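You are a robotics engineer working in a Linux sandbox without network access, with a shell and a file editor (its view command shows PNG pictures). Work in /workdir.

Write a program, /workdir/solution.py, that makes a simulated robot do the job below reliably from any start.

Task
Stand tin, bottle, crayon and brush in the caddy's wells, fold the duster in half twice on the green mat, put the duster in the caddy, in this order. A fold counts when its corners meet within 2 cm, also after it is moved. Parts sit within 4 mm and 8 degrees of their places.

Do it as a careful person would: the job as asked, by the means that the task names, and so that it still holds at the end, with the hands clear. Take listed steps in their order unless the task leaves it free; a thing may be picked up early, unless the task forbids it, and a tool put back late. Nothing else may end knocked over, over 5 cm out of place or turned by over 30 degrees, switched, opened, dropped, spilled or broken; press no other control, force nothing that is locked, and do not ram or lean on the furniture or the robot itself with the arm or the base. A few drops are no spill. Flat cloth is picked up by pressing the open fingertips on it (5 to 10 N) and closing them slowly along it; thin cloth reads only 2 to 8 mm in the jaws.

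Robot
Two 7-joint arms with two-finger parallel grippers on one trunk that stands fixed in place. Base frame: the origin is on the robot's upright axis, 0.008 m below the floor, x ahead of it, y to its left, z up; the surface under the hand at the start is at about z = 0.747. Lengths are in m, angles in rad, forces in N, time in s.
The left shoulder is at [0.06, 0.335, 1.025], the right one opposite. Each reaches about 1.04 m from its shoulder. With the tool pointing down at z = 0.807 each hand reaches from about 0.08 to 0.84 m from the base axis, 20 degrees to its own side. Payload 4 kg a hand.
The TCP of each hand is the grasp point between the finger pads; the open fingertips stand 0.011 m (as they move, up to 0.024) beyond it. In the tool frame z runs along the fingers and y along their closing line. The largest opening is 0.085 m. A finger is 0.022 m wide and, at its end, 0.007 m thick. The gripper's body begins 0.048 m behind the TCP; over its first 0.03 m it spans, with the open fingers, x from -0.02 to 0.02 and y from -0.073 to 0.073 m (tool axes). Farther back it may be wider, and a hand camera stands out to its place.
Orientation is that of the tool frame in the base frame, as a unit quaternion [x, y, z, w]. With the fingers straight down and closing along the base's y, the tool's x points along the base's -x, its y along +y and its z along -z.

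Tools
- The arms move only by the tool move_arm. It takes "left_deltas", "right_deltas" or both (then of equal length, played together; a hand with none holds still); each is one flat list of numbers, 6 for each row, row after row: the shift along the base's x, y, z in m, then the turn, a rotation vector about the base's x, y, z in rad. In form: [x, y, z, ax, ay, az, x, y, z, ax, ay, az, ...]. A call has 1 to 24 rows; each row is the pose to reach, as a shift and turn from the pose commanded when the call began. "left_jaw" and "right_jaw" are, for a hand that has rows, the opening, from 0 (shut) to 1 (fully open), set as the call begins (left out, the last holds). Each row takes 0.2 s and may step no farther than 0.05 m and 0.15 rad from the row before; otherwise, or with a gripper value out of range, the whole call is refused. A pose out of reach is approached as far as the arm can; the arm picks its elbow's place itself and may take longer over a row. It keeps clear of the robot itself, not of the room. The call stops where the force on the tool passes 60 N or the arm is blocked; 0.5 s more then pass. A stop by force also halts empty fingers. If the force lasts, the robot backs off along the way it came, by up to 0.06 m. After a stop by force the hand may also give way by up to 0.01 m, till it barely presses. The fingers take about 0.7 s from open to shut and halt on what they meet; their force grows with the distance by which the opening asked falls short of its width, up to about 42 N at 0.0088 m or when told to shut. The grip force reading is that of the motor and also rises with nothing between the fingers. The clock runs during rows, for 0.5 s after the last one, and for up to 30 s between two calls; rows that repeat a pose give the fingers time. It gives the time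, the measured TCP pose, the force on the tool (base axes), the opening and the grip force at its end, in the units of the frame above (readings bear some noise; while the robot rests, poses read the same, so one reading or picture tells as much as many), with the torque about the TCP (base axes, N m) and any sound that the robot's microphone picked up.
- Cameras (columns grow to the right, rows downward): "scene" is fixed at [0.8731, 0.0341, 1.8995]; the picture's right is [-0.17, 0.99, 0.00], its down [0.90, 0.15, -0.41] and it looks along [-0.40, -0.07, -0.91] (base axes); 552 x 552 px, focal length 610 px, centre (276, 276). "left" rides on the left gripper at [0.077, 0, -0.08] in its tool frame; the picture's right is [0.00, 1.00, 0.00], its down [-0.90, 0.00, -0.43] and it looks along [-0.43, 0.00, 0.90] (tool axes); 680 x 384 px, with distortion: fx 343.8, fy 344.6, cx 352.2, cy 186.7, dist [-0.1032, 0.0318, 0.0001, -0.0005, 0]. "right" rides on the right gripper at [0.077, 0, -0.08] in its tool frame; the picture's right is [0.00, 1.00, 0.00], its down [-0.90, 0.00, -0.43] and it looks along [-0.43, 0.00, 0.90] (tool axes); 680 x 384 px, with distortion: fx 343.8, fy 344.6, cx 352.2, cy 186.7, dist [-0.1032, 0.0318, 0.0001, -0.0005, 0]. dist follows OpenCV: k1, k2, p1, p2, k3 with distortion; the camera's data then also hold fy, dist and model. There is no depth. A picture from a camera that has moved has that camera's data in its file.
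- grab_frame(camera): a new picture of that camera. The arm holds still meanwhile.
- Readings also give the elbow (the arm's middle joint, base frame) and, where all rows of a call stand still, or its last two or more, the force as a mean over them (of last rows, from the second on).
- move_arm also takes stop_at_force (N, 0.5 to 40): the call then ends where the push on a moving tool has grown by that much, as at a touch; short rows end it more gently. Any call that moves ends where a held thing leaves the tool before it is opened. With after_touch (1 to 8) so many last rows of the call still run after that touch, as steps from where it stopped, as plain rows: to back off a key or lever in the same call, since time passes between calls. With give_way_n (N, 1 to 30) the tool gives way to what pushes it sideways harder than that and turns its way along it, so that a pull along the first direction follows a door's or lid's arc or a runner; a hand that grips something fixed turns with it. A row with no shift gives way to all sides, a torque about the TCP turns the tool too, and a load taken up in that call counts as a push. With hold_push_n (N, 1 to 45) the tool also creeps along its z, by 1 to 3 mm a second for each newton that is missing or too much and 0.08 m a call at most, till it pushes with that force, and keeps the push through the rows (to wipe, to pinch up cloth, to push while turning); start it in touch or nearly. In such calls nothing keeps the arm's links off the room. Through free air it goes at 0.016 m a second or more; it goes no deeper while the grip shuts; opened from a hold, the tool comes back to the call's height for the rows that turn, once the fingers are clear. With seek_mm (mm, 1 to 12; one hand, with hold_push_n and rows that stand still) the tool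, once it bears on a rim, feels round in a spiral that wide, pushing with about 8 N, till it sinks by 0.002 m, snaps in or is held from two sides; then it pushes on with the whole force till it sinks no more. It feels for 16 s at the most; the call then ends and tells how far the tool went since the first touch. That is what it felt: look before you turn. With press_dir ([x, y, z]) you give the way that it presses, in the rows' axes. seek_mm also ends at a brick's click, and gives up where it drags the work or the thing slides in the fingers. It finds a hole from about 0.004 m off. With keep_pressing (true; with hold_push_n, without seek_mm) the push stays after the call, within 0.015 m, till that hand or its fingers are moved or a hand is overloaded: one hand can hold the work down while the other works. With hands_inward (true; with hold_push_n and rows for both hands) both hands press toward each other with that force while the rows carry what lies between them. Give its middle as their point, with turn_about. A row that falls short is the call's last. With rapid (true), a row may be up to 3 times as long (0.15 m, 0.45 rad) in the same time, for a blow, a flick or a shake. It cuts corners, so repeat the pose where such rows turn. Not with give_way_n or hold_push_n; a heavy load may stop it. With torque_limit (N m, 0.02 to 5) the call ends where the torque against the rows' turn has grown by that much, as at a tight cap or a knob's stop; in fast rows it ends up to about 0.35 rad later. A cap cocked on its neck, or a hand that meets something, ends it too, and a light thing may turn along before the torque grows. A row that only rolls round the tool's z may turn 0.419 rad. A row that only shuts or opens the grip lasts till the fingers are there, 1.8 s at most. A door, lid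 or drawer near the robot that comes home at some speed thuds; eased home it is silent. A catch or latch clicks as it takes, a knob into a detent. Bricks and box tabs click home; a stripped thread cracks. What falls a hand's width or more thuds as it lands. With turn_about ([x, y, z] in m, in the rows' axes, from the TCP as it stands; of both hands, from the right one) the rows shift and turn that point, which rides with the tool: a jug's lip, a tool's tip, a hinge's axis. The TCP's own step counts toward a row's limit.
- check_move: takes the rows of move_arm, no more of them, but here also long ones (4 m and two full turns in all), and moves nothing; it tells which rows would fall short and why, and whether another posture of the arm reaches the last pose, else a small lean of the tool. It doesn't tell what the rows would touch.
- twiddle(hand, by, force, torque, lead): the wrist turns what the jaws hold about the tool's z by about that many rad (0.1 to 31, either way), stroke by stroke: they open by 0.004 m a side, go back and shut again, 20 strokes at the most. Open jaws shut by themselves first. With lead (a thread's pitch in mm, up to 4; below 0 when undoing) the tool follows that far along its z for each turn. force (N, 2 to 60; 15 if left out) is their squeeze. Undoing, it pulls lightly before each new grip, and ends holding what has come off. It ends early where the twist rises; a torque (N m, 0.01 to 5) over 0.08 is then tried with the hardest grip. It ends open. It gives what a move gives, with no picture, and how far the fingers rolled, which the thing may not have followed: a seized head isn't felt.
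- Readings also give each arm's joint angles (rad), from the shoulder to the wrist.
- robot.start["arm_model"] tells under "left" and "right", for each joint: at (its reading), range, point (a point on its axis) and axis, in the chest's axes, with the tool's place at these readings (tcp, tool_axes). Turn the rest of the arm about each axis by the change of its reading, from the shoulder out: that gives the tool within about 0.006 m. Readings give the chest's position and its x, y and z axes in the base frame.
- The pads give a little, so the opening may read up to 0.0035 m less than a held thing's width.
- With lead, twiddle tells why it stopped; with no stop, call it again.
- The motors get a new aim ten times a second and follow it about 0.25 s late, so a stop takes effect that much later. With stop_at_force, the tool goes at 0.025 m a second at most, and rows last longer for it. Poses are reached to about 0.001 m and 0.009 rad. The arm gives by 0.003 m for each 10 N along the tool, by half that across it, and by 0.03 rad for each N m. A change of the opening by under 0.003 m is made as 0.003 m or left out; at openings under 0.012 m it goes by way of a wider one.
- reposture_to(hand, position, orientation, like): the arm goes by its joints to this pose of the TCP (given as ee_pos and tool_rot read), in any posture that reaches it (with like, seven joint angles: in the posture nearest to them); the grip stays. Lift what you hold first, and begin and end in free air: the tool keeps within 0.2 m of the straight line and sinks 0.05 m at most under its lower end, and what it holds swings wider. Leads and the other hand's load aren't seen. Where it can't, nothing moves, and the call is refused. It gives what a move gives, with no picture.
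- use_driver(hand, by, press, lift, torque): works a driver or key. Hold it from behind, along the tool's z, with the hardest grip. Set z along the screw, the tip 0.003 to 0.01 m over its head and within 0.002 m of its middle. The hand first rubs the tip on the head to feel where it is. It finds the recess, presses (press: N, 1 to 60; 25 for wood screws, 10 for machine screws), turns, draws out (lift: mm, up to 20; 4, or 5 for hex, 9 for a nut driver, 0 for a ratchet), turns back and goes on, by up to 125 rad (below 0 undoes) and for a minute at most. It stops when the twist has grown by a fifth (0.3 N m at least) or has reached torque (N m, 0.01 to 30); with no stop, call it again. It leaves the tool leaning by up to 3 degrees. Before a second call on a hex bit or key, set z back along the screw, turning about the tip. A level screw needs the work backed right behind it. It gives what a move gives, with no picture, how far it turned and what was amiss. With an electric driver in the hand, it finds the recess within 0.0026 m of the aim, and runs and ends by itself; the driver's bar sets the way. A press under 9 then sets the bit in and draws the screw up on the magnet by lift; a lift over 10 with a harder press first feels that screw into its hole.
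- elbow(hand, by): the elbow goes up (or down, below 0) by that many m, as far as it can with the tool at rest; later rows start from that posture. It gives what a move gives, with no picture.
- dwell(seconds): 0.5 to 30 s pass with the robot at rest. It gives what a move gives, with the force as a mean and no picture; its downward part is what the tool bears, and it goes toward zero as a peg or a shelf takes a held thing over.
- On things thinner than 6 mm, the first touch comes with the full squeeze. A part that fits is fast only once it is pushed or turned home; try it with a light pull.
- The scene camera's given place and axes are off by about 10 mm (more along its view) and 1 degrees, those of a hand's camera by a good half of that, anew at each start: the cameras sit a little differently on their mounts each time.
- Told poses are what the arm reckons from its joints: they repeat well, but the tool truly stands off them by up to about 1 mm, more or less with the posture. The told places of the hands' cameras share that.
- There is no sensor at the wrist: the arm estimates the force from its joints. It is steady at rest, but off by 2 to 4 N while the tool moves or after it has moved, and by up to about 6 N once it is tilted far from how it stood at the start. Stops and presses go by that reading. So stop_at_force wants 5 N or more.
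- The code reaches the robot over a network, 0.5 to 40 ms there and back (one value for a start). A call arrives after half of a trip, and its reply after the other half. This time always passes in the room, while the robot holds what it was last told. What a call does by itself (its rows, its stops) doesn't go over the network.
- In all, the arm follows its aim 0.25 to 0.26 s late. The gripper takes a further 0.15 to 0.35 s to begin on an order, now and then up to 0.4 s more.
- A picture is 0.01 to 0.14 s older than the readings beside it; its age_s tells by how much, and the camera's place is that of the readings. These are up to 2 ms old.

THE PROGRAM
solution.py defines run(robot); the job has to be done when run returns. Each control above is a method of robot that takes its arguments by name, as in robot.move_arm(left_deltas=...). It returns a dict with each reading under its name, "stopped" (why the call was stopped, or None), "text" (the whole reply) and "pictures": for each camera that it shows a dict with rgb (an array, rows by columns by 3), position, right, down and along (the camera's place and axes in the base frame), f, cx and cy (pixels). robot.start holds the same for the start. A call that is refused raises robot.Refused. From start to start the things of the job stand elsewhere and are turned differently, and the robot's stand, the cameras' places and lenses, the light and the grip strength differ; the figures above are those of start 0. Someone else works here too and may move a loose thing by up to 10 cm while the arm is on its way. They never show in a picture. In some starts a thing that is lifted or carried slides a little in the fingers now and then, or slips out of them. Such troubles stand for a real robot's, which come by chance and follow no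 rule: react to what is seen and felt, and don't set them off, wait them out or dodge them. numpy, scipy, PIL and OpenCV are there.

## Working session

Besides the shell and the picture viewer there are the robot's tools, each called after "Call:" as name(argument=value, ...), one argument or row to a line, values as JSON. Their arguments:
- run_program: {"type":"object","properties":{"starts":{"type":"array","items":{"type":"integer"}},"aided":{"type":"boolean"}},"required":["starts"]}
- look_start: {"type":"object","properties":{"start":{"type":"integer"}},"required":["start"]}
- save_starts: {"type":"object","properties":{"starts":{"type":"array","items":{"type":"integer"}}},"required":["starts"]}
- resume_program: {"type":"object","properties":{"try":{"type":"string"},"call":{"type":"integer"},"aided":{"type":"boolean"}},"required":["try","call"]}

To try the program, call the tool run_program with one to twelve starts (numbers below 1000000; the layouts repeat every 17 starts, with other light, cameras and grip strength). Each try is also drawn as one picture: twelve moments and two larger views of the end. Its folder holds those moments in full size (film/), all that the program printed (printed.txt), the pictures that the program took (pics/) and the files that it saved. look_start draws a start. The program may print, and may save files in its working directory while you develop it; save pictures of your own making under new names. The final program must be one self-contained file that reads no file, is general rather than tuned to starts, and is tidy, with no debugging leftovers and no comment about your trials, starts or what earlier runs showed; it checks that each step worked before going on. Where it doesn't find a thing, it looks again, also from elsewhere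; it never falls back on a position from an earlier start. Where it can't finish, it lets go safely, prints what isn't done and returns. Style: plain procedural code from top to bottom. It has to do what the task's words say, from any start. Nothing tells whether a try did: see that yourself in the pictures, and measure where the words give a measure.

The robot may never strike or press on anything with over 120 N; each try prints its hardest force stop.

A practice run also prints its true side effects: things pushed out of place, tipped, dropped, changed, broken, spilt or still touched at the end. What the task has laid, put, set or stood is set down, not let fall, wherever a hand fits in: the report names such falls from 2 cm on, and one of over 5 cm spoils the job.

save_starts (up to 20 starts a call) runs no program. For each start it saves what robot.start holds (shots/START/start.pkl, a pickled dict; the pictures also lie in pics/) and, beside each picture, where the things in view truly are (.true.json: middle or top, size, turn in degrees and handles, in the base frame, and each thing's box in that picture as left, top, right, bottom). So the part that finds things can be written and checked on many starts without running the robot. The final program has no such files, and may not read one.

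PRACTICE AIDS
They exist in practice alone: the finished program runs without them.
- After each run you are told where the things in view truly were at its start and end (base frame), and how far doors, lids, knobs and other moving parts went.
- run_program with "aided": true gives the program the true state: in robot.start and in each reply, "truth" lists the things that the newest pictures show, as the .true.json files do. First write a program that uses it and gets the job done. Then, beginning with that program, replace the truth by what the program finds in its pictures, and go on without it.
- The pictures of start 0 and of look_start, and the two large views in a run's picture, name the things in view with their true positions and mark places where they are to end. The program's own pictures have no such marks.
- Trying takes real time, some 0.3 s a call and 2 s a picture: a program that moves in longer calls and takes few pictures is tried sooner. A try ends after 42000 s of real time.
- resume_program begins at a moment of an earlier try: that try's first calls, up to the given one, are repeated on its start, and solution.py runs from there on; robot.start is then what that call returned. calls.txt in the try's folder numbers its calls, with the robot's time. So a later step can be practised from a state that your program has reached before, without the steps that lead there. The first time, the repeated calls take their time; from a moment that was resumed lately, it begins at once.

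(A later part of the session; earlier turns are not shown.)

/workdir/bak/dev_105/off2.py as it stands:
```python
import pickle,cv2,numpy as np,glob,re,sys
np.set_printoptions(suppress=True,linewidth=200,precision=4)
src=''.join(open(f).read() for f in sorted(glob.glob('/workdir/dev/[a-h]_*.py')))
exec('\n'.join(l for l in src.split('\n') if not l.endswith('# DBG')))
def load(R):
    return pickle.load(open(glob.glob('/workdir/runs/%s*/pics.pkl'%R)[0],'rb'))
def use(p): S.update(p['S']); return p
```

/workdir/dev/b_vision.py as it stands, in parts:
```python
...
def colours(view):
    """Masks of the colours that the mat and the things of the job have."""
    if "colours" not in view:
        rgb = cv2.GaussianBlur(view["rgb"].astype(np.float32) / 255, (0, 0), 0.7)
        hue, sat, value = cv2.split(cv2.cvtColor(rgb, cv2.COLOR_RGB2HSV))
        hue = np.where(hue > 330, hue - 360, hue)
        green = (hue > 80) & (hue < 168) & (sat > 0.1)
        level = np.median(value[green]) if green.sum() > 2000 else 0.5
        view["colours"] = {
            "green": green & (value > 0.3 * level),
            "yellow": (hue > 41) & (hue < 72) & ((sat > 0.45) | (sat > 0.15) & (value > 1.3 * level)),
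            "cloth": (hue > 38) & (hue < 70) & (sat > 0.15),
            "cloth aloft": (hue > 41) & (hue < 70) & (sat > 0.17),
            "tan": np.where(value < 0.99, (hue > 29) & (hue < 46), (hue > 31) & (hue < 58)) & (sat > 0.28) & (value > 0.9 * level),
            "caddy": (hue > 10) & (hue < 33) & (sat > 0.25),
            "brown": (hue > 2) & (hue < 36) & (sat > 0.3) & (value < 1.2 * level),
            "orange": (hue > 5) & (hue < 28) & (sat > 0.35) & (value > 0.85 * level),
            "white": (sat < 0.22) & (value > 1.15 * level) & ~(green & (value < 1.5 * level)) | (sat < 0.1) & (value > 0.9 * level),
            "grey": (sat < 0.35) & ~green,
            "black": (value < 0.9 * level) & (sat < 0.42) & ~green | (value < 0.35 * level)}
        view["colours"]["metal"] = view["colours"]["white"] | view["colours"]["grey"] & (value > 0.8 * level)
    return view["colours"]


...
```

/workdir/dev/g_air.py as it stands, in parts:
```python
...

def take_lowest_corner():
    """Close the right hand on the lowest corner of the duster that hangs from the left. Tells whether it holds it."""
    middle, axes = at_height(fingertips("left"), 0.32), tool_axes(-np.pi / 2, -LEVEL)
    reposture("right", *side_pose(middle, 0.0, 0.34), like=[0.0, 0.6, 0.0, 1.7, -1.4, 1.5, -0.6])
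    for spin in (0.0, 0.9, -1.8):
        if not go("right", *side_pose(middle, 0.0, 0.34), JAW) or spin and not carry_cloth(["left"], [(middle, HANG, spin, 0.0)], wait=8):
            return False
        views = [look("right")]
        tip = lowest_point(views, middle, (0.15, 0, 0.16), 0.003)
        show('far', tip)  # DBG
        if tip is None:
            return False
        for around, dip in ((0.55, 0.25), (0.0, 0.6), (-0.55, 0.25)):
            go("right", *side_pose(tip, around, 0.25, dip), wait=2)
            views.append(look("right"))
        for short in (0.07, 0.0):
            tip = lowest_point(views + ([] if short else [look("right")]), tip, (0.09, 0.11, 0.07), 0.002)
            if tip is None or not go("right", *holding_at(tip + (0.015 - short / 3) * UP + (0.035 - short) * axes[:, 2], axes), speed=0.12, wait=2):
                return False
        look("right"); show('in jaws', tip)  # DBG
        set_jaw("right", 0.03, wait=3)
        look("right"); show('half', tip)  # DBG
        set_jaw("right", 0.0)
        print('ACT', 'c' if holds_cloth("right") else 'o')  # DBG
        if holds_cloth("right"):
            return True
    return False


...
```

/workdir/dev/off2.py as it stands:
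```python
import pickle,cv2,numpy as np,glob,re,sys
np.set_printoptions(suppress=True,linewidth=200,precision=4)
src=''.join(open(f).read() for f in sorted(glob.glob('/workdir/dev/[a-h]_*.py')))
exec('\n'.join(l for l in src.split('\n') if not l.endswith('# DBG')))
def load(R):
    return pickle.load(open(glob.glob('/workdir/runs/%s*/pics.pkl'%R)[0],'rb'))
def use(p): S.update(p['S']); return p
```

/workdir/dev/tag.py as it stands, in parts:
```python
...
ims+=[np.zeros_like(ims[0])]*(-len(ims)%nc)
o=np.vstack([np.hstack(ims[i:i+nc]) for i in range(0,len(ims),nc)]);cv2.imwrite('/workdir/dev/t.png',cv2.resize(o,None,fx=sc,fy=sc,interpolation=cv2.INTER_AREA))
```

Call:
run_program(
  starts=[138,150,151,152,153,154,157,158,159,160,165,166],
  aided=true,
)

```text
start 138: the program ran to its end; ended at 784 s after 403 calls; force stops 0; side effects: care cloth on the floor; picture: runs/113_start138/film.png
truly, at the start (base frame, m): caddy middle [0.625, -0.274, 0.752], turned -80.0 degrees; wax tin middle [0.49, -0.112, 0.753], turned 163.0 degrees; oil bottle middle [0.617, -0.022, 0.779], turned 168.0 degrees; filler crayon middle [0.589, -0.128, 0.772], turned 173.0 degrees; buffing brush middle [0.561, 0.058, 0.755], turned 101.0 degrees; duster middle [0.52, 0.252, 0.758], its own corners [[0.632, 0.278, 0.74], [0.528, 0.262, 0.74], [0.391, 0.161, 0.74], [0.537, 0.309, 0.742]], 26% lying open; green mat top [0.706, 0.01, 0.739], turned 99.0 degrees; caddy top [0.592, -0.279, 0.744], turned 100.0 degrees; scrap tray middle [0.419, 0.462, 0.75], turned -81.0 degrees; drawer pull middle [0.526, -0.569, 0.76], turned -81.0 degrees
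truly, at the end (base frame, m): caddy middle [0.625, -0.274, 0.752], turned -80.0 degrees; wax tin middle [0.725, -0.176, 0.766], turned 142.0 degrees; oil bottle middle [0.735, -0.236, 0.791], turned -161.0 degrees; filler crayon middle [0.744, -0.29, 0.784], turned 35.0 degrees; buffing brush middle [0.753, -0.343, 0.767], turned 9.0 degrees; duster middle [0.188, 0.468, 0.007], its own corners [[0.388, 0.446, 0.006], [0.169, 0.552, 0.009], [-0.007, 0.515, 0.0], [0.224, 0.363, 0.021]], 42% lying open; green mat top [0.706, 0.01, 0.739], turned 99.0 degrees; caddy top [0.592, -0.279, 0.744], turned 100.0 degrees; cherry insert middle [0.375, 0.599, 0.776], turned -81.0 degrees; cherry insert middle [0.425, 0.607, 0.776], turned -81.0 degrees; cherry insert middle [0.474, 0.615, 0.776], turned -81.0 degrees; scrap tray middle [0.419, 0.462, 0.75], turned -81.0 degrees; drawer pull middle [0.526, -0.569, 0.76], turned -81.0 degrees; shelf unit middle [0.562, 0.62, 0.787], turned -81.0 degrees; drawer pull middle [0.535, -0.628, 0.76], turned -81.0 degrees; long divider middle [0.604, -0.583, 0.755], turned -81.0 degrees

start 150: the program ran to its end; ended at 832 s after 446 calls; force stops 0; side effects: none; picture: runs/113_start150/film.png
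truly, at the start (base frame, m): caddy middle [0.692, -0.29, 0.761], turned -11.0 degrees; wax tin middle [0.488, -0.149, 0.762], turned -149.0 degrees; oil bottle middle [0.649, -0.07, 0.788], turned -156.0 degrees; filler crayon middle [0.474, 0.109, 0.782], turned 91.0 degrees; buffing brush middle [0.451, 0.057, 0.764], turned -105.0 degrees; duster middle [0.573, 0.192, 0.768], its own corners [[0.699, 0.209, 0.75], [0.6, 0.187, 0.748], [0.451, 0.108, 0.749], [0.581, 0.237, 0.786]], 19% lying open; green mat top [0.655, 0.008, 0.748], turned 87.0 degrees; caddy top [0.686, -0.322, 0.753], turned 169.0 degrees; short divider middle [0.561, -0.503, 0.764], turned -93.0 degrees; short divider middle [0.558, -0.545, 0.764], turned -93.0 degrees; drawer pull middle [0.359, -0.522, 0.769], turned -93.0 degrees; scrap tray middle [0.468, 0.509, 0.759], turned -93.0 degrees; long divider middle [0.433, -0.551, 0.764], turned -93.0 degrees; drawer side middle [0.556, -0.588, 0.776], turned -93.0 degrees
truly, at the end (base frame, m): caddy middle [0.692, -0.29, 0.761], turned -11.0 degrees; wax tin middle [0.636, -0.162, 0.775], turned -161.0 degrees; oil bottle middle [0.696, -0.175, 0.8], turned -179.0 degrees; filler crayon middle [0.748, -0.184, 0.793], turned 35.0 degrees; buffing brush middle [0.803, -0.195, 0.776], turned -100.0 degrees; duster middle [0.527, 0.097, 0.749], its own corners [[0.393, -0.071, 0.753], [0.359, 0.238, 0.749], [0.665, 0.264, 0.749], [0.696, -0.044, 0.749]], 96% lying open; green mat top [0.655, 0.008, 0.748], turned 87.0 degrees; caddy top [0.686, -0.322, 0.753], turned 169.0 degrees; drawer pull middle [0.356, -0.581, 0.769], turned -93.0 degrees; drawer pull middle [0.359, -0.522, 0.769], turned -93.0 degrees; long divider middle [0.433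, -0.551, 0.764], turned -93.0 degrees; scrap tray middle [0.468, 0.509, 0.759], turned -93.0 degrees; drawer end middle [0.323, -0.79, 0.776], turned -93.0 degrees; drawer face middle [0.387, -0.794, 0.773], turned -93.0 degrees; drawer side middle [0.556, -0.588, 0.776], turned -93.0 degrees; drawer side middle [0.553, -0.633, 0.776], turned -93.0 degrees

start 151: the program ran to its end; ended at 823 s after 415 calls; force stops 0; side effects: none; picture: runs/113_start151/film.png
truly, at the start (base frame, m): caddy middle [0.529, -0.422, 0.754], turned -89.0 degrees; wax tin middle [0.427, -0.189, 0.755], turned -100.0 degrees; oil bottle middle [0.419, -0.064, 0.78], turned -96.0 degrees; filler crayon middle [0.716, -0.242, 0.774], turned 93.0 degrees; buffing brush middle [0.612, -0.231, 0.757], turned -18.0 degrees; duster middle [0.596, 0.168, 0.759], its own corners [[0.713, 0.137, 0.741], [0.615, 0.156, 0.741], [0.447, 0.153, 0.741], [0.62, 0.241, 0.741]], 27% lying open; green mat top [0.687, -0.132, 0.741], turned 83.0 degrees; caddy top [0.496, -0.423, 0.746], turned 91.0 degrees; scrap tray middle [0.537, 0.382, 0.752], turned -97.0 degrees; drawer pull middle [0.355, -0.638, 0.762], turned -97.0 degrees
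truly, at the end (base frame, m): caddy middle [0.529, -0.422, 0.754], turned -89.0 degrees; wax tin middle [0.642, -0.341, 0.767], turned -111.0 degrees; oil bottle middle [0.644, -0.403, 0.792], turned 175.0 degrees; filler crayon middle [0.644, -0.455, 0.786], turned 20.0 degrees; buffing brush middle [0.645, -0.51, 0.769], turned -179.0 degrees; duster middle [0.595, 0.091, 0.743], its own corners [[0.442, 0.251, 0.75], [0.756, 0.232, 0.741], [0.746, -0.067, 0.75], [0.445, -0.059, 0.746]], 95% lying open; green mat top [0.687, -0.132, 0.741], turned 83.0 degrees; caddy top [0.496, -0.423, 0.746], turned 91.0 degrees; drawer pull middle [0.355, -0.638, 0.762], turned -97.0 degrees; drawer pull middle [0.347, -0.698, 0.762], turned -97.0 degrees; long divider middle [0.426, -0.673, 0.756], turned -97.0 degrees; short divider middle [0.557, -0.634, 0.756], turned -97.0 degrees; short divider middle [0.551, -0.676, 0.756], turned -97.0 degrees; drawer side middle [0.546, -0.719, 0.769], turned -97.0 degrees; drawer side middle [0.54, -0.763, 0.769], turned -97.0 degrees; scrap tray middle [0.537, 0.382, 0.752], turned -97.0 degrees

start 152: the program ran to its end; ended at 645 s after 357 calls; force stops 0; side effects: none; picture: runs/113_start152/film.png
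truly, at the start (base frame, m): caddy middle [0.448, -0.195, 0.759], turned -89.0 degrees; wax tin middle [0.307, -0.003, 0.76], turned 177.0 degrees; oil bottle middle [0.591, 0.029, 0.785], turned -64.0 degrees; filler crayon middle [0.288, 0.205, 0.779], turned -57.0 degrees; buffing brush middle [0.352, 0.071, 0.762], turned 112.0 degrees; duster middle [0.457, 0.343, 0.767], its own corners [[0.583, 0.358, 0.75], [0.483, 0.352, 0.746], [0.397, 0.232, 0.746], [0.466, 0.397, 0.774]], 24% lying open; green mat top [0.581, 0.129, 0.746], turned 94.0 degrees; caddy top [0.415, -0.196, 0.751], turned 91.0 degrees; short divider middle [0.549, -0.389, 0.761], turned -86.0 degrees; drawer pull middle [0.351, -0.432, 0.767], turned -86.0 degrees; short divider middle [0.551, -0.431, 0.761], turned -86.0 degrees; long divider middle [0.428, -0.452, 0.761], turned -86.0 degrees
truly, at the end (base frame, m): caddy middle [0.448, -0.195, 0.759], turned -89.0 degrees; wax tin middle [0.561, -0.112, 0.772], turned 137.0 degrees; oil bottle middle [0.562, -0.175, 0.797], turned -35.0 degrees; filler crayon middle [0.563, -0.226, 0.791], turned -59.0 degrees; buffing brush middle [0.564, -0.283, 0.774], turned -178.0 degrees; duster middle [0.407, -0.192, 0.754], its own corners [[0.473, -0.112, 0.758], [0.474, -0.112, 0.752], [0.472, -0.111, 0.751], [0.468, -0.11, 0.757]], 26% lying open; green mat top [0.581, 0.129, 0.746], turned 94.0 degrees; caddy top [0.415, -0.196, 0.751], turned 91.0 degrees; drawer pull middle [0.355, -0.492, 0.767], turned -86.0 degrees; scrap tray middle [0.335, 0.604, 0.757], turned -86.0 degrees; drawer end middle [0.347, -0.702, 0.774], turned -86.0 degrees; drawer pull middle [0.351, -0.432, 0.767], turned -86.0 degrees; drawer face middle [0.411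, -0.698, 0.771], turned -86.0 degrees; long divider middle [0.428, -0.452, 0.761], turned -86.0 degrees; drawer side middle [0.557, -0.519, 0.774], turned -86.0 degrees; drawer side middle [0.554, -0.474, 0.774], turned -86.0 degrees

start 153: the program ran to its end; ended at 920 s after 509 calls; force stops 0; side effects: none; picture: runs/113_start153/film.png
truly, at the start (base frame, m): caddy middle [0.52, -0.303, 0.746], turned -90.0 degrees; wax tin middle [0.63, -0.096, 0.747], turned 56.0 degrees; oil bottle middle [0.489, 0.094, 0.772], turned 161.0 degrees; filler crayon middle [0.357, -0.073, 0.766], turned -85.0 degrees; buffing brush middle [0.454, -0.053, 0.749], turned -118.0 degrees; duster middle [0.513, 0.213, 0.749], its own corners [[0.633, 0.247, 0.735], [0.535, 0.224, 0.733], [0.391, 0.116, 0.733], [0.512, 0.274, 0.733]], 25% lying open; green mat top [0.649, -0.023, 0.733], turned 89.0 degrees; caddy top [0.487, -0.303, 0.738], turned 90.0 degrees; short divider middle [0.572, -0.536, 0.748], turned -91.0 degrees; short divider middle [0.571, -0.578, 0.748], turned -91.0 degrees; long divider middle [0.445, -0.588, 0.748], turned -91.0 degrees; drawer pull middle [0.371, -0.562, 0.753], turned -91.0 degrees; drawer side middle [0.57, -0.621, 0.761], turned -91.0 degrees; drawer side middle [0.569, -0.666, 0.761], turned -91.0 degrees
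truly, at the end (base frame, m): caddy middle [0.52, -0.303, 0.746], turned -90.0 degrees; wax tin middle [0.635, -0.222, 0.759], turned 44.0 degrees; oil bottle middle [0.634, -0.284, 0.784], turned 163.0 degrees; filler crayon middle [0.636, -0.336, 0.778], turned -71.0 degrees; buffing brush middle [0.636, -0.393, 0.761], turned -179.0 degrees; duster middle [0.478, -0.297, 0.74], its own corners [[0.545, -0.22, 0.744], [0.548, -0.221, 0.744], [0.551, -0.219, 0.738], [0.544, -0.221, 0.738]], 26% lying open; green mat top [0.649, -0.023, 0.733], turned 89.0 degrees; caddy top [0.487, -0.303, 0.738], turned 90.0 degrees; cherry insert middle [0.377, 0.617, 0.77], turned -91.0 degrees; drawer pull middle [0.371, -0.562, 0.753], turned -91.0 degrees; drawer pull middle [0.37, -0.622, 0.753], turned -91.0 degrees; cherry insert middle [0.427, 0.615, 0.77], turned -91.0 degrees; cherry insert middle [0.477, 0.614, 0.77], turned -91.0 degrees; long divider middle [0.445, -0.588, 0.748], turned -91.0 degrees; scrap tray middle [0.447, 0.472, 0.744], turned -91.0 degrees; cherry insert middle [0.527, 0.613, 0.77], turned -91.0 degrees

start 154: the program ran to its end; ended at 582 s after 342 calls; force stops 0; side effects: none; picture: runs/113_start154/film.png
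truly, at the start (base frame, m): caddy middle [0.531, -0.255, 0.752], turned -82.0 degrees; wax tin middle [0.651, -0.068, 0.753], turned 115.0 degrees; oil bottle middle [0.569, -0.01, 0.779], turned -135.0 degrees; filler crayon middle [0.477, 0.09, 0.772], turned -122.0 degrees; buffing brush middle [0.391, -0.058, 0.755], turned 42.0 degrees; duster middle [0.501, 0.246, 0.758], its own corners [[0.6, 0.312, 0.741], [0.522, 0.251, 0.74], [0.428, 0.105, 0.74], [0.507, 0.301, 0.741]], 25% lying open; green mat top [0.618, 0.039, 0.739], turned 96.0 degrees; caddy top [0.499, -0.259, 0.744], turned 98.0 degrees; short divider middle [0.608, -0.48, 0.755], turned -84.0 degrees; drawer pull middle [0.412, -0.531, 0.76], turned -84.0 degrees; short divider middle [0.612, -0.522, 0.755], turned -84.0 degrees; long divider middle [0.49, -0.548, 0.755], turned -84.0 degrees; scrap tray middle [0.352, 0.503, 0.75], turned -84.0 degrees; drawer side middle [0.617, -0.565, 0.767], turned -84.0 degrees
truly, at the end (base frame, m): caddy middle [0.582, -0.296, 0.752], turned -84.0 degrees; wax tin middle [0.687, -0.205, 0.766], turned 104.0 degrees; oil bottle middle [0.694, -0.267, 0.791], turned -112.0 degrees; filler crayon middle [0.7, -0.319, 0.784], turned 140.0 degrees; buffing brush middle [0.705, -0.373, 0.767], turned 6.0 degrees; duster middle [0.543, -0.296, 0.747], its own corners [[0.605, -0.212, 0.749], [0.6, -0.213, 0.747], [0.593, -0.203, 0.748], [0.593, -0.205, 0.748]], 27% lying open; green mat top [0.618, 0.039, 0.739], turned 96.0 degrees; caddy top [0.549, -0.3, 0.744], turned 96.0 degrees; drawer pull middle [0.412, -0.531, 0.76], turned -84.0 degrees; drawer pull middle [0.419, -0.591, 0.76], turned -84.0 degrees; scrap tray middle [0.352, 0.503,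 0.75], turned -84.0 degrees; long divider middle [0.49, -0.548, 0.755], turned -84.0 degrees; drawer end middle [0.42, -0.802, 0.767], turned -84.0 degrees; drawer face middle [0.484, -0.795, 0.764], turned -84.0 degrees; drawer side middle [0.617, -0.565, 0.767], turned -84.0 degrees; short divider middle [0.612, -0.522, 0.755], turned -84.0 degrees

start 157: the program ran to its end; ended at 552 s after 320 calls; force stops 0; side effects: none; picture: runs/113_start157/film.png
truly, at the start (base frame, m): caddy middle [0.743, -0.21, 0.754], turned 94.0 degrees; wax tin middle [0.628, -0.019, 0.755], turned -160.0 degrees; oil bottle middle [0.593, 0.092, 0.78], turned 9.0 degrees; filler crayon middle [0.527, -0.165, 0.774], turned 31.0 degrees; buffing brush middle [0.426, 0.028, 0.757], turned 114.0 degrees; duster middle [0.47, 0.297, 0.759], its own corners [[0.595, 0.311, 0.744], [0.495, 0.295, 0.741], [0.363, 0.205, 0.741], [0.486, 0.342, 0.741]], 25% lying open; green mat top [0.686, 0.054, 0.741], turned 102.0 degrees; caddy top [0.776, -0.208, 0.746], turned -86.0 degrees; scrap tray middle [0.374, 0.489, 0.752], turned -78.0 degrees; drawer pull middle [0.538, -0.534, 0.761], turned -78.0 degrees
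truly, at the end (base frame, m): caddy middle [0.743, -0.21, 0.754], turned 94.0 degrees; wax tin middle [0.634, -0.296, 0.767], turned 176.0 degrees; oil bottle middle [0.63, -0.234, 0.792], turned 26.0 degrees; filler crayon middle [0.627, -0.183, 0.786], turned 83.0 degrees; buffing brush middle [0.623, -0.127, 0.769], turned -176.0 degrees; duster middle [0.781, -0.198, 0.75], its own corners [[0.838, -0.282, 0.746], [0.861, -0.275, 0.746], [0.863, -0.283, 0.747], [0.76, -0.147, 0.746]], 28% lying open; green mat top [0.686, 0.054, 0.741], turned 102.0 degrees; caddy top [0.776, -0.208, 0.746], turned -86.0 degrees; cherry insert middle [0.273, 0.614, 0.778], turned -78.0 degrees; cherry insert middle [0.322, 0.624, 0.778], turned -78.0 degrees; cherry insert middle [0.371, 0.635, 0.778], turned -78.0 degrees; cherry insert middle [0.42, 0.645, 0.778], turned -78.0 degrees; scrap tray middle [0.374, 0.489, 0.752], turned -78.0 degrees; shelf unit middle [0.508, 0.655, 0.789], turned -78.0 degrees; drawer pull middle [0.538, -0.534, 0.761], turned -78.0 degrees; drawer pull middle [0.551, -0.593, 0.761], turned -78.0 degrees

start 158: the program ran to its end; ended at 821 s after 425 calls; force stops 0; side effects: none; picture: runs/113_start158/film.png
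truly, at the start (base frame, m): caddy middle [0.691, -0.337, 0.758], turned -108.0 degrees; wax tin middle [0.711, -0.089, 0.759], turned 138.0 degrees; oil bottle middle [0.523, -0.134, 0.784], turned 33.0 degrees; filler crayon middle [0.466, -0.216, 0.778], turned 11.0 degrees; buffing brush middle [0.465, -0.054, 0.761], turned -159.0 degrees; duster middle [0.574, 0.148, 0.763], its own corners [[0.695, 0.167, 0.748], [0.602, 0.155, 0.745], [0.468, 0.046, 0.745], [0.599, 0.199, 0.745]], 25% lying open; green mat top [0.73, -0.123, 0.745], turned 88.0 degrees; caddy top [0.659, -0.327, 0.75], turned 72.0 degrees; scrap tray middle [0.535, 0.375, 0.756], turned -92.0 degrees
truly, at the end (base frame, m): caddy middle [0.619, -0.342, 0.758], turned -115.0 degrees; wax tin middle [0.756, -0.318, 0.771], turned 116.0 degrees; oil bottle middle [0.731, -0.374, 0.796], turned 40.0 degrees; filler crayon middle [0.709, -0.421, 0.79], turned 31.0 degrees; buffing brush middle [0.685, -0.473, 0.773], turned 155.0 degrees; duster middle [0.575, 0.089, 0.758], its own corners [[0.461, 0.099, 0.753], [0.563, 0.147, 0.745], [0.762, 0.083, 0.752], [0.506, 0.049, 0.782]], 27% lying open; green mat top [0.73, -0.123, 0.745], turned 88.0 degrees; caddy top [0.589, -0.328, 0.75], turned 65.0 degrees; drawer pull middle [0.444, -0.657, 0.765], turned -92.0 degrees; drawer pull middle [0.442, -0.717, 0.765], turned -92.0 degrees; long divider middle [0.518, -0.685, 0.76], turned -92.0 degrees; scrap tray middle [0.535, 0.375, 0.756], turned -92.0 degrees

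start 159: the program ran to its end; ended at 805 s after 459 calls; force stops 0; side effects: none; picture: runs/113_start159/film.png
truly, at the start (base frame, m): caddy middle [0.56, -0.394, 0.757], turned -94.0 degrees; wax tin middle [0.687, -0.182, 0.759], turned 175.0 degrees; oil bottle middle [0.567, -0.223, 0.784], turned -139.0 degrees; filler crayon middle [0.671, -0.087, 0.777], turned -92.0 degrees; buffing brush middle [0.472, -0.118, 0.761], turned -67.0 degrees; duster middle [0.602, 0.101, 0.765], its own corners [[0.708, 0.139, 0.747], [0.63, 0.099, 0.745], [0.484, 0.029, 0.745], [0.631, 0.167, 0.745]], 24% lying open; green mat top [0.725, -0.088, 0.744], turned 87.0 degrees; caddy top [0.527, -0.392, 0.749], turned 86.0 degrees; drawer pull middle [0.436, -0.62, 0.765], turned -93.0 degrees; short divider middle [0.637, -0.599, 0.76], turned -93.0 degrees; long divider middle [0.51, -0.649, 0.76], turned -93.0 degrees; short divider middle [0.635, -0.641, 0.76], turned -93.0 degrees; drawer pull middle [0.433, -0.68, 0.765], turned -93.0 degrees; drawer side middle [0.633, -0.684, 0.772], turned -93.0 degrees; drawer side middle [0.631, -0.729, 0.772], turned -93.0 degrees
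truly, at the end (base frame, m): caddy middle [0.56, -0.394, 0.757], turned -94.0 degrees; wax tin middle [0.679, -0.322, 0.771], turned 159.0 degrees; oil bottle middle [0.675, -0.384, 0.796], turned -111.0 degrees; filler crayon middle [0.672, -0.435, 0.789], turned -168.0 degrees; buffing brush middle [0.668, -0.492, 0.773], turned 176.0 degrees; duster middle [0.52, -0.389, 0.753], its own corners [[0.587, -0.309, 0.754], [0.548, -0.359, 0.75], [0.596, -0.314, 0.755], [0.585, -0.315, 0.752]], 26% lying open; green mat top [0.725, -0.088, 0.744], turned 87.0 degrees; caddy top [0.527, -0.392, 0.749], turned 86.0 degrees; drawer pull middle [0.436, -0.62, 0.765], turned -93.0 degrees; drawer pull middle [0.433, -0.68, 0.765], turned -93.0 degrees; long divider middle [0.51, -0.649, 0.76], turned -93.0 degrees; scrap tray middle [0.532, 0.412, 0.755], turned -93.0 degrees

start 160: the program ran to its end; ended at 820 s after 447 calls; force stops 0; side effects: none; picture: runs/113_start160/film.png
truly, at the start (base frame, m): caddy middle [0.574, -0.454, 0.745], turned -110.0 degrees; wax tin middle [0.596, -0.234, 0.747], turned -120.0 degrees; oil bottle middle [0.516, -0.048, 0.772], turned 117.0 degrees; filler crayon middle [0.448, -0.14, 0.765], turned -85.0 degrees; buffing brush middle [0.693, -0.225, 0.749], turned -62.0 degrees; duster middle [0.603, 0.074, 0.751], its own corners [[0.723, 0.096, 0.733], [0.628, 0.071, 0.733], [0.505, -0.026, 0.733], [0.583, 0.154, 0.733]], 25% lying open; green mat top [0.654, -0.172, 0.732], turned 77.0 degrees; caddy top [0.543, -0.442, 0.737], turned 70.0 degrees; short divider middle [0.478, -0.66, 0.748], turned -103.0 degrees; short divider middle [0.469, -0.701, 0.748], turned -103.0 degrees; drawer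 side middle [0.459, -0.743, 0.76], turned -103.0 degrees; long divider middle [0.344, -0.687, 0.748], turned -103.0 degrees; drawer side middle [0.449, -0.787, 0.76], turned -103.0 degrees; drawer pull middle [0.276, -0.646, 0.753], turned -103.0 degrees; drawer pull middle [0.263, -0.705, 0.753], turned -103.0 degrees
truly, at the end (base frame, m): caddy middle [0.574, -0.454, 0.745], turned -110.0 degrees; wax tin middle [0.709, -0.418, 0.759], turned 12.0 degrees; oil bottle middle [0.687, -0.476, 0.784], turned 99.0 degrees; filler crayon middle [0.67, -0.526, 0.777], turned 168.0 degrees; buffing brush middle [0.65, -0.577, 0.761], turned 159.0 degrees; duster middle [0.633, 0.086, 0.746], its own corners [[0.671, 0.021, 0.734], [0.647, 0.089, 0.742], [0.578, 0.101, 0.742], [0.53, 0.066, 0.733]], 32% lying open; green mat top [0.654, -0.172, 0.732], turned 77.0 degrees; caddy top [0.543, -0.443, 0.737], turned 70.0 degrees; drawer pull middle [0.276, -0.646, 0.753], turned -103.0 degrees; drawer pull middle [0.263, -0.705, 0.753], turned -103.0 degrees; long divider middle [0.344, -0.687, 0.748], turned -103.0 degrees; short divider middle [0.478, -0.66, 0.748], turned -103.0 degrees; short divider middle [0.469, -0.701, 0.748], turned -103.0 degrees; drawer side middle [0.459, -0.743, 0.76], turned -103.0 degrees; drawer side middle [0.449, -0.787, 0.76], turned -103.0 degrees

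start 165: the program ran to its end; ended at 908 s after 494 calls; force stops 0; side effects: none; picture: runs/113_start165/film.png
truly, at the start (base frame, m): caddy middle [0.495, -0.105, 0.762], turned -176.0 degrees; wax tin middle [0.352, 0.119, 0.764], turned 85.0 degrees; oil bottle middle [0.624, 0.196, 0.789], turned 50.0 degrees; filler crayon middle [0.407, 0.155, 0.782], turned 40.0 degrees; buffing brush middle [0.576, 0.114, 0.766], turned -164.0 degrees; duster middle [0.473, 0.398, 0.771], its own corners [[0.573, 0.458, 0.75], [0.492, 0.406, 0.75], [0.38, 0.27, 0.75], [0.473, 0.454, 0.75]], 27% lying open; green mat top [0.607, 0.163, 0.749], turned 98.0 degrees; caddy top [0.493, -0.072, 0.754], turned 4.0 degrees; scrap tray middle [0.323, 0.616, 0.76], turned -82.0 degrees
truly, at the end (base frame, m): caddy middle [0.436, -0.08, 0.762], turned -176.0 degrees; wax tin middle [0.522, -0.189, 0.776], turned 35.0 degrees; oil bottle middle [0.461, -0.192, 0.801], turned -4.0 degrees; filler crayon middle [0.41, -0.195, 0.794], turned -3.0 degrees; buffing brush middle [0.352, -0.199, 0.778], turned 93.0 degrees; duster middle [0.484, 0.271, 0.761], its own corners [[0.451, 0.259, 0.75], [0.457, 0.171, 0.755], [0.639, 0.359, 0.754], [0.378, 0.235, 0.769]], 31% lying open; green mat top [0.607, 0.163, 0.749], turned 98.0 degrees; caddy top [0.433, -0.047, 0.754], turned 4.0 degrees; scrap tray middle [0.323, 0.616, 0.76], turned -82.0 degrees; cherry insert middle [0.23, 0.746, 0.787], turned -82.0 degrees; drawer pull middle [0.425, -0.415, 0.77], turned -82.0 degrees; long divider middle [0.503, -0.429, 0.765], turned -82.0 degrees

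start 166: the program ran to its end; ended at 821 s after 399 calls; force stops 0; side effects: none; picture: runs/113_start166/film.png
truly, at the start (base frame, m): caddy middle [0.512, -0.404, 0.751], turned 75.0 degrees; wax tin middle [0.469, -0.027, 0.752], turned 107.0 degrees; oil bottle middle [0.656, -0.132, 0.777], turned 0.0 degrees; filler crayon middle [0.644, -0.203, 0.771], turned -68.0 degrees; buffing brush middle [0.393, -0.205, 0.754], turned 74.0 degrees; duster middle [0.546, 0.145, 0.759], its own corners [[0.671, 0.151, 0.741], [0.571, 0.143, 0.738], [0.419, 0.109, 0.738], [0.585, 0.189, 0.744]], 24% lying open; green mat top [0.669, -0.101, 0.738], turned 90.0 degrees; caddy top [0.544, -0.413, 0.743], turned -105.0 degrees; drawer pull middle [0.399, -0.644, 0.758], turned -90.0 degrees
truly, at the end (base frame, m): caddy middle [0.512, -0.404, 0.751], turned 75.0 degrees; wax tin middle [0.382, -0.451, 0.764], turned 46.0 degrees; oil bottle middle [0.398, -0.391, 0.789], turned 3.0 degrees; filler crayon middle [0.412, -0.34, 0.783], turned -35.0 degrees; buffing brush middle [0.426, -0.288, 0.766], turned 165.0 degrees; duster middle [0.587, 0.121, 0.752], its own corners [[0.549, 0.058, 0.749], [0.444, 0.128, 0.739], [0.488, 0.103, 0.748], [0.611, 0.194, 0.766]], 26% lying open; green mat top [0.669, -0.101, 0.738], turned 90.0 degrees; caddy top [0.544, -0.413, 0.743], turned -105.0 degrees; cherry insert middle [0.387, 0.535, 0.775], turned -90.0 degrees; cherry insert middle [0.437, 0.534, 0.775], turned -90.0 degrees; drawer pull middle [0.399, -0.644, 0.758], turned -90.0 degrees; cherry insert middle [0.487, 0.534, 0.775], turned -90.0 degrees; drawer pull middle [0.399, -0.704, 0.758], turned -90.0 degrees; long divider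 middle [0.474, -0.669, 0.753], turned -90.0 degrees; cherry insert middle [0.537, 0.533, 0.775], turned -90.0 degrees; scrap tray middle [0.458, 0.391, 0.749], turned -90.0 degrees
```

```bash
cd /workdir; python3 dev/s.py $(ls runs | tail -1 | cut -c1-3)
```

```text
113_start138   24x~c 18ch 59ch 98~ 26c!! 20c~! 105 Stopped: the duster was not found
113_start150   16ch 92 94 95oc 31xooo 26c!! 24ch 112 Stopped: the duster would not lie flat
113_start151   23xch 73ch 57ch 80ch 33~ 26ch 94 Stopped: the duster would not lie flat
113_start152   20c 28ch 98
       62:FOLD1 [0.164 0.321]['gaps [309, 315, 5, 3, 313, 312]']
       76:FOLD2 [0.162 0.159]['gaps [6, 7, 4, 2, 7, 6]']
       86:STOWED [0.158 0.161]['gaps [6, 7, 2, 5, 7, 8]']
113_start153   22xch 53xoch 58ch 51ch 97 100
       92:FOLD1 [0.161 0.328]['gaps [6, 4, 309, 311, 315, 305]']
       106:FOLD2 [0.165 0.155]['gaps [2, 4, 5, 11, 8, 9]']
       116:STOWED [0.153 0.163]['gaps [3, 7, 7, 6, 8, 7]']
113_start154   24c!h 96 101
       61:FOLD1 [0.162 0.325]['gaps [4, 9, 314, 309, 317, 306]']
       75:FOLD2 [0.165 0.158]['gaps [2, 3, 7, 7, 6, 6]']
       85:STOWED [0.161 0.16 ]['gaps [5, 1, 12, 13, 15, 10]']
113_start157   21ch 97 100
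       52:FOLD1 [0.161 0.337]['gaps [314, 314, 12, 18, 325, 303]']
       66:FOLD2 [0.164 0.162]['gaps [16, 14, 4, 19, 17, 10]']
       76:STOWED [0.164 0.16 ]['gaps [24, 170, 8, 155, 25, 163]']
113_start158   21ch 37!x~ 24x~ch 96ch 69c 29c!! 100 Stopped: the duster would not lie flat
113_start159   23ch 66c 30 28ch 97 99 100
       78:FOLD1 [0.159 0.329]['gaps [313, 309, 9, 12, 319, 303]']
       92:FOLD2 [0.16  0.156]['gaps [12, 10, 7, 10, 5, 14]']
       102:STOWED [0.159 0.163]['gaps [63, 11, 65, 6, 10, 57]']
113_start160   23!x!xc!h 96~ 30ch 48~ 32~ 117 Stopped: the duster would not lie flat
113_start165   25!xooch 97 102~ REDO
      31ch 52och 70ch 79~c 125 Stopped: the duster would not lie flat
113_start166   23 33 27 26 33 26 40! 19 27 30 33 73 Stopped: the duster would not lie flat
```

```bash
cd /workdir && for s in 138 160 165; do echo == $s; sed -n '/CLOTH/,$p' runs/113_start$s/log.txt | grep -E "CLOTH|ROUND|ACT| C \[|!stop|!short|REDO|FLAT|fetch|no axes" | sed -E "s/ F \[[^]]*\]//; s/ gf [0-9.]+//; s/ h \[[^]]*\]//; s/; the commanded.*//; s/approached as far as.*//" | cut -c1-200; done; echo == 166;  sed -n '/CLOTH/,$p' runs/113_start166/log.txt | grep -vE "  corner |duster area" | head -20 | cut -c1-200
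```

```text
== 138
 42 CLOTH [0.565 0.125 0.153]
 44 ROUND 0 207.1 area 0.24 0010 depth [65 43  4 23] [116 284 136 272] [300 310] True 
 45   !short [ 0.705 -0.017  1.212] 255.9 right [0.6989, -0.0203, 1.2074] w 0.0851 q [0.0, 1.2, 0.0, 0.0, -1.4, 1.8, -1.9] ['right hand out of reach, 
 51 ACT c
 53 ROUND 1 296.9 area 0.18 1011 depth [43 37 23 42] [ 77 153 163 130] [173 188] True 
 60 ACT c
 61       C [21 -6 12] BD [[-249, -21, -34], [-151, -10, -19]]
 62       C [22 -4 13] BD [[-31, -9, 24], [74, 43, 29]]
 62 ACT h
 64 ROUND 2 401.5 area 0.59 1101 depth [ 6 16 44 17] [274 242 284 213] [370 348] True 
 71 ACT c
 72       C [ -2   0 -39] BD [[-259, 27, 20], [-252, -47, -32]]
 73       C [ -2   0 -39] BD [[-37, 18, 71], [-19, 4, -57]]
 73 ACT h
 75 ROUND 3 523.5 area 0.98 1011 depth [ 9 19  7  3] [306 316 318 315] [433 454] True 2/3 16/0 16/1 10/1
 75   !short [0.699 0.199 1.423] 550.1 left [0.6974, 0.1988, 1.061] w 0.002 q [0.2, 1.1, -1.6, 0.0, 1.6, 2.0, -0.3] ['left hand out of reach, 
 77 ROUND 4 562.3 area 0.26 0101 depth [42 34 49 35] [264 100 271  88] [294 272] True 
 84 ACT c
 84   !stop 632.0 left [0.4219, 0.3133, 1.1078] w 0.0015 q [0.1, -0.0, 0.6, 1.9, -0.7, 1.3, 1.8] ['stopped in row 5 (right hand): the held thing left the tool
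 84   !stop 632.0 right [0.4805, 0.0808, 1.264] w 0.0004 q [0.5, 0.3, 0.2, 1.1, -0.9, 1.4, 1.3] ['stopped in row 5 (right hand): the held thing left the tool
 86 ROUND 5 651.8 area 0.20 1000 depth [24  3 38 20] [121 191 156 186] [216 250] True 
 93 ACT c
 93   !short [0.422 0.313 1.108] 724.5 left [0.4219, 0.3079, 1.111] w 0.002 q [0.3, -0.0, 0.8, 1.9, -0.7, 1.3, 1.8] 
 93   !short [0.48  0.081 1.264] 724.5 right [0.4776, 0.0872, 1.2592] w 0.002 q [0.5, 0.3, 0.2, 1.1, -0.9, 1.4, 1.3] 
 93   !stop 729.1 left [0.3704, 0.4109, 1.094] w 0.0851 q [0.1, -0.0, 0.9, 1.8, -0.5, 1.4, 1.6] ['stopped in row 4 (right hand): the held thing left the tool
== 160
 89 CLOTH [ 0.582  0.07  -0.223]
 91 ROUND 0 443.7 area 0.23 1010 depth [41 33 18 19] [184 152 149 247] [195 305] True 
 91   !stop 458.2 left [0.5532, 0.0286, 0.7591] w 0.0169 q [0.5, 0.9, -0.1, 1.3, 0.1, 0.9, 0.3] ['stopped in row 2 (left hand): the held thing left the tool
 91   !stop 466.8 left [0.5535, 0.0282, 0.7593] w 0.0313 q [0.5, 0.9, -0.1, 1.3, 0.1, 0.8, 0.3] ['stopped in row 2 (left hand): the held thing left the tool
 98 ACT c
 99       C [ 12   0 -17] BD [[-256, 78, -5], [-243, 3, -33]]
 99   !stop 543.6 left [0.4805, 0.1358, 1.0475] w 0.0068 q [-0.3, 0.8, -0.0, 1.9, -1.3, 1.7, 2.7] ['stopped in row 10 (left hand): the held thing left the tool
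100       C [ 11   0 -17] BD [[-27, -2, -78], [-17, -14, 29]]
100 ACT h
102 ROUND 1 575.8 area 0.96 0111 depth [ 6  6  2 11] [315 315 309 304] [445 434] False 4/1 3/1 8/0 0/0
102   !short [0.757 0.13  1.416] 597.8 left [0.7535, 0.1309, 0.9459] w 0.0025 q [0.3, 1.2, 0.4, 0.0, -0.3, 1.8, 0.1] ['left hand out of reach, 
104 ROUND 2 610.9 area 0.30 0000 depth [28 23 50 39] [154 292 100 298] [311 329] True 
111 ACT c
112       C [1 0 2] BD [[-276, -46, -1], [-261, -4, -73]]
113       C [1 0 3] BD [[-43, -14, -67], [-34, -4, -36]]
113 ACT h
115 ROUND 3 729.3 area 0.48 0001 depth [19 65  4  8] [311 123 354 295] [426 336] False 
115   !short [0.716 0.212 1.416] 749.9 left [0.7162, 0.2126, 1.0216] w 0.0022 q [0.2, 1.1, 0.4, 0.0, -0.4, 2.0, -1.3] ['left hand out of reach, 
117 ROUND 4 763.3 area 0.32 0011 depth [38 24 43 31] [248 140 291  97] [297 288] True 
117   !short [ 0.602 -0.05   1.416] 801.8 left [0.6014, -0.0492, 1.0451] w 0.0022 q [0.6, 1.1, 1.5, 0.0, -1.5, 2.0, 1.2] ['left hand out of reach, 
== 165
 44 CLOTH [0.505 0.304 0.135]
 46 ROUND 0 216.2 area 0.25 0010 depth [71 42  2 18] [113 279 144 271] [298 309] True 
 46   !stop 234.7 left [0.4203, 0.3297, 0.7879] w 0.0 q [0.1, 0.6, 0.2, 2.1, -0.2, 0.5, 0.9] ['stopped in row 3 (left hand): the held thing left the tool
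 53 ACT o
 60 ACT o
 67 ACT c
 68       C [ 21   0 -32] BD [[-244, 45, -60], [-230, -17, -36]]
 69       C [ 21   0 -32] BD [[-20, 0, -32], [-7, -21, 25]]
 69 ACT h
 71 ROUND 1 370.0 area 0.97 1111 depth [11  2 13  5] [306 319 310 302] [422 451] True 1/0 17/0 1/0 13/6
 73 ROUND 2 388.2 area 1.02 1111 depth [7 4 5 8] [316 319 316 317] [445 452] True 0/0 2/0 1/0 3/7
 73 FLAT 388.2
 73   !short [0.745 0.502 0.947] 408.5 left [0.7001, 0.4892, 0.9459] w 0.0015 q [-0.1, 0.9, 0.4, 0.7, -0.3, 1.5, -1.5] ['right hand out of reach, 
 73   !short [0.836 0.273 0.946] 408.5 right [0.7584, 0.244, 0.9475] w 0.0021 q [0.7, 1.3, 0.2, 0.1, -0.2, 1.1, 1.2] ['right hand out of reach, 
 73 REDO 408.5 [0.0015, 0.0021]
 76 ROUND 0 430.1 area 0.31 0011 depth [38 38 48 44] [100 271  89 274] [286 291] True 
 83 ACT c
 84       C [-89 -63  14] BD [[-260, -25, -22], [-86, 41, -52]]
 85       C [-68 -68  27] BD [[-35, -60, 33], [134, 38, 19]]
 85 ACT h
 87 ROUND 1 543.5 area 0.52 1110 depth [24 35 14 18] [311 137 344 153] [351 365] True 
 94 ACT o
101 ACT c
102       C [ 37   0 -22] BD [[-235, -53, -47], [-196, 39, 12]]
103       C [ 37   0 -22] BD [[-15, -53, 47], [26, 33, 54]]
103 ACT h
105 ROUND 2 675.3 area 0.70 1000 depth [ 7 16  7 50] [189 320 309 348] [444 378] True 
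112 ACT c
113       C [ 13   0 -18] BD [[-240, 24, -47], [-216, 47, -54]]
114       C [ 13   0 -17] BD [[-16, 25, 6], [-6, 0, -33]]
114 ACT h
116 ROUND 3 786.1 area 0.79 0110 depth [17  4  6  4] [275 310 267 303] [401 417] True 
117   !short [0.711 0.137 1.147] 831.5 right [0.7026, 0.1291, 1.1428] w 0.0851 q [0.2, 1.3, 0.1, 0.0, -1.4, 1.6, -1.8] ['right hand out of reach, 
123 ACT c
124       C [ 14  -1 -30] BD [[-250, 3, -39], [-226, 50, 25]]
125       C [ 14  -1 -30] BD [[-26, 5, 16], [0, 49, 85]]
== 166
 41 CLOTH [ 0.549  0.12  -0.022]
 43 ROUND 0 204.7 area 0.23 0000 h [29 13 11 32] depth [58 50  8 34] [117 268 134 266] [292 298] True 
 43   !reposture 215.2 left [0.4757, 0.1068, 0.8724] F [0.2, 0.1, 0.8] w 0.0336 gf 0.0 q [0.3, 0.6, -0.2, 1.7, 0.2, 0.9, 0.8] 
 43    pinched 34 {'left': ([0.475, 0.107], 0.0019)}
 43   !reposture 239.8 right [0.5602, -0.159, 1.0731] F [1.5, 0.9, -2.8] w 0.0851 gf 0.0 q [-0.3, 0.8, 0.0, 1.6, -1.4, 1.8, -0.7] 
 44    far None  [0.0019, 0.0851]
 46 ROUND 1 261.4 area 0.33 0000 h [21 18  5  9] depth [53 17 45 19] [103 309 159 304] [322 342] True 
 46    pinched 34 {'left': ([0.481, 0.182], 0.0013)}
 46   !reposture 292.4 right [0.5601, -0.158, 1.0733] F [2.2, 2.9, -4.5] w 0.0851 gf 0.0 q [-0.3, 0.8, 0.0, 1.6, -1.4, 1.8, -0.7] 
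 47    far None  [0.0016, 0.0851]
 49 ROUND 2 314.7 area 0.27 0001 h [14 13  1 16] depth [48  4 29 30] [ 92 261 142 270] [297 280] True 
 49   !reposture 323.9 left [0.5043, 0.1859, 0.872] F [0.6, 0.2, -1.7] w 0.0339 gf 0.2 q [0.2, 0.6, -0.2, 1.7, 0.2, 0.9, -2.1] 
 49    pinched 34 {'left': ([0.505, 0.185], 0.0019)}
 49   !reposture 349.5 right [0.5614, -0.1581, 1.0732] F [2.8, 2.3, -2.5] w 0.0851 gf 0.0 q [-0.3, 0.8, 0.0, 1.6, -1.4, 1.7, -0.7] 
 50    far None  [0.0019, 0.0851]
 52 ROUND 3 371.7 area 0.26 0110 h [13  5  3 18] depth [35 39  9 36] [126 191 162 229] [267 239] True 
 52   !reposture 387.2 left [0.5024, 0.0709, 0.8725] F [0.7, -0.8, -0.1] w 0.0336 gf 0.1 q [0.3, 0.7, -0.3, 1.5, 0.2, 1.0, 2.2] 
 52    pinched 34 {'left': ([0.502, 0.071], 0.0019)}
 52   !reposture 414.1 right [0.5608, -0.1579, 1.0733] F [1.9, 1.1, -2.3] w 0.0851 gf 0.1 q [-0.3, 0.8, 0.0, 1.6, -1.4, 1.8, -0.7] 
 53    far None  [0.0016, 0.0851]
```

```bash
cd /workdir && sed -n '/^def look(/,/^def sample/p;/^def colours/,/^def /p' dev/b_vision.py | head -120; python3 - <<'E'
exec(open('/workdir/dev/off2.py').read())
ims=[]
for R,n in (('113_start166',44),('113_start166',47),('113_start165',77),('113_start138',54),('113_start138',87),('113_start150',0)):
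    P=load(R)
    if not n: n=[i+1 for i,p in enumerate(P) if p['tag'].startswith('take_lowest')][14]
    v=use(P[n-1]); a=v['rgb'].copy(); m=colours(v)['cloth aloft']>0.1
    a[m&~ndimage.binary_erosion(m)]=(255,0,0); a=np.ascontiguousarray(a[::-1,::-1][:,100:580]); cv2.putText(a,R[-3:]+' %d'%n,(5,20),0,.7,(255,0,0),2); ims.append(a)
cv2.imwrite('dev/t.png',np.vstack([np.hstack(ims[:3]),np.hstack(ims[3:])])[...,::-1])
E
```

```text
def look(camera):
    """A new picture, with the pose of the hand that took it."""
    reply = S["robot"].grab_frame(camera=camera)
    view = dict(reply["pictures"][camera], camera=camera)
    view["hands"] = {hand: tool_pose(hand) + (opening(hand),) for hand in HANDS}
    keep(view, reply)  # DBG
    return view


def camera_pose(view):
    """The camera's place and axes (as rows), corrected for how it sits on its mount."""
    mount = S["mount"][view["camera"]]
    axes = np.array([view["right"], view["down"], view["along"]])
    return view["position"] + mount[:3] @ axes, turn(mount[3:]).T @ axes


def lens(view):
    matrix = np.array([[view["f"], 0, view["cx"] - 0.5], [0, view.get("fy", view["f"]), view["cy"] - 0.5], [0, 0, 1]])
    return matrix, np.array(view.get("dist", np.zeros(5)), float)


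def project(view, points):
    place, axes = camera_pose(view)
    matrix, (k1, k2, p1, p2, k3) = lens(view)
    local = (np.asarray(points) - place) @ axes.T
    depth = np.maximum(local[..., 2], 0.005)
    x, y = np.clip(local[..., 0] / depth, -3, 3), np.clip(local[..., 1] / depth, -3, 3)
    r = x * x + y * y
    bulge = 1 + r * (k1 + r * (k2 + r * k3))
    return np.stack([matrix[0, 2] + matrix[0, 0] * (x * bulge + 2 * p1 * x * y + p2 * (r + 2 * x * x)),
                     matrix[1, 2] + matrix[1, 1] * (y * bulge + 2 * p2 * x * y + p1 * (r + 2 * y * y))], -1)


def sample(image, pixels):
def colours(view):
    """Masks of the colours that the mat and the things of the job have."""
    if "colours" not in view:
        rgb = cv2.GaussianBlur(view["rgb"].astype(np.float32) / 255, (0, 0), 0.7)
        hue, sat, value = cv2.split(cv2.cvtColor(rgb, cv2.COLOR_RGB2HSV))
        hue = np.where(hue > 330, hue - 360, hue)
        green = (hue > 80) & (hue < 168) & (sat > 0.1)
        level = np.median(value[green]) if green.sum() > 2000 else 0.5
        view["colours"] = {
            "green": green & (value > 0.3 * level),
            "yellow": (hue > 41) & (hue < 72) & ((sat > 0.45) | (sat > 0.15) & (value > 1.3 * level)),
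            "cloth": (hue > 38) & (hue < 70) & (sat > 0.15),
            "cloth aloft": (hue > 41) & (hue < 70) & (sat > 0.17),
            "tan": np.where(value < 0.99, (hue > 29) & (hue < 46), (hue > 31) & (hue < 58)) & (sat > 0.28) & (value > 0.9 * level),
            "caddy": (hue > 10) & (hue < 33) & (sat > 0.25),
            "brown": (hue > 2) & (hue < 36) & (sat > 0.3) & (value < 1.2 * level),
            "orange": (hue > 5) & (hue < 28) & (sat > 0.35) & (value > 0.85 * level),
            "white": (sat < 0.22) & (value > 1.15 * level) & ~(green & (value < 1.5 * level)) | (sat < 0.1) & (value > 0.9 * level),
            "grey": (sat < 0.35) & ~green,
            "black": (value < 0.9 * level) & (sat < 0.42) & ~green | (value < 0.35 * level)}
        view["colours"]["metal"] = view["colours"]["white"] | view["colours"]["grey"] & (value > 0.8 * level)
    return view["colours"]


def level_grid(centre, half, step, height):
```

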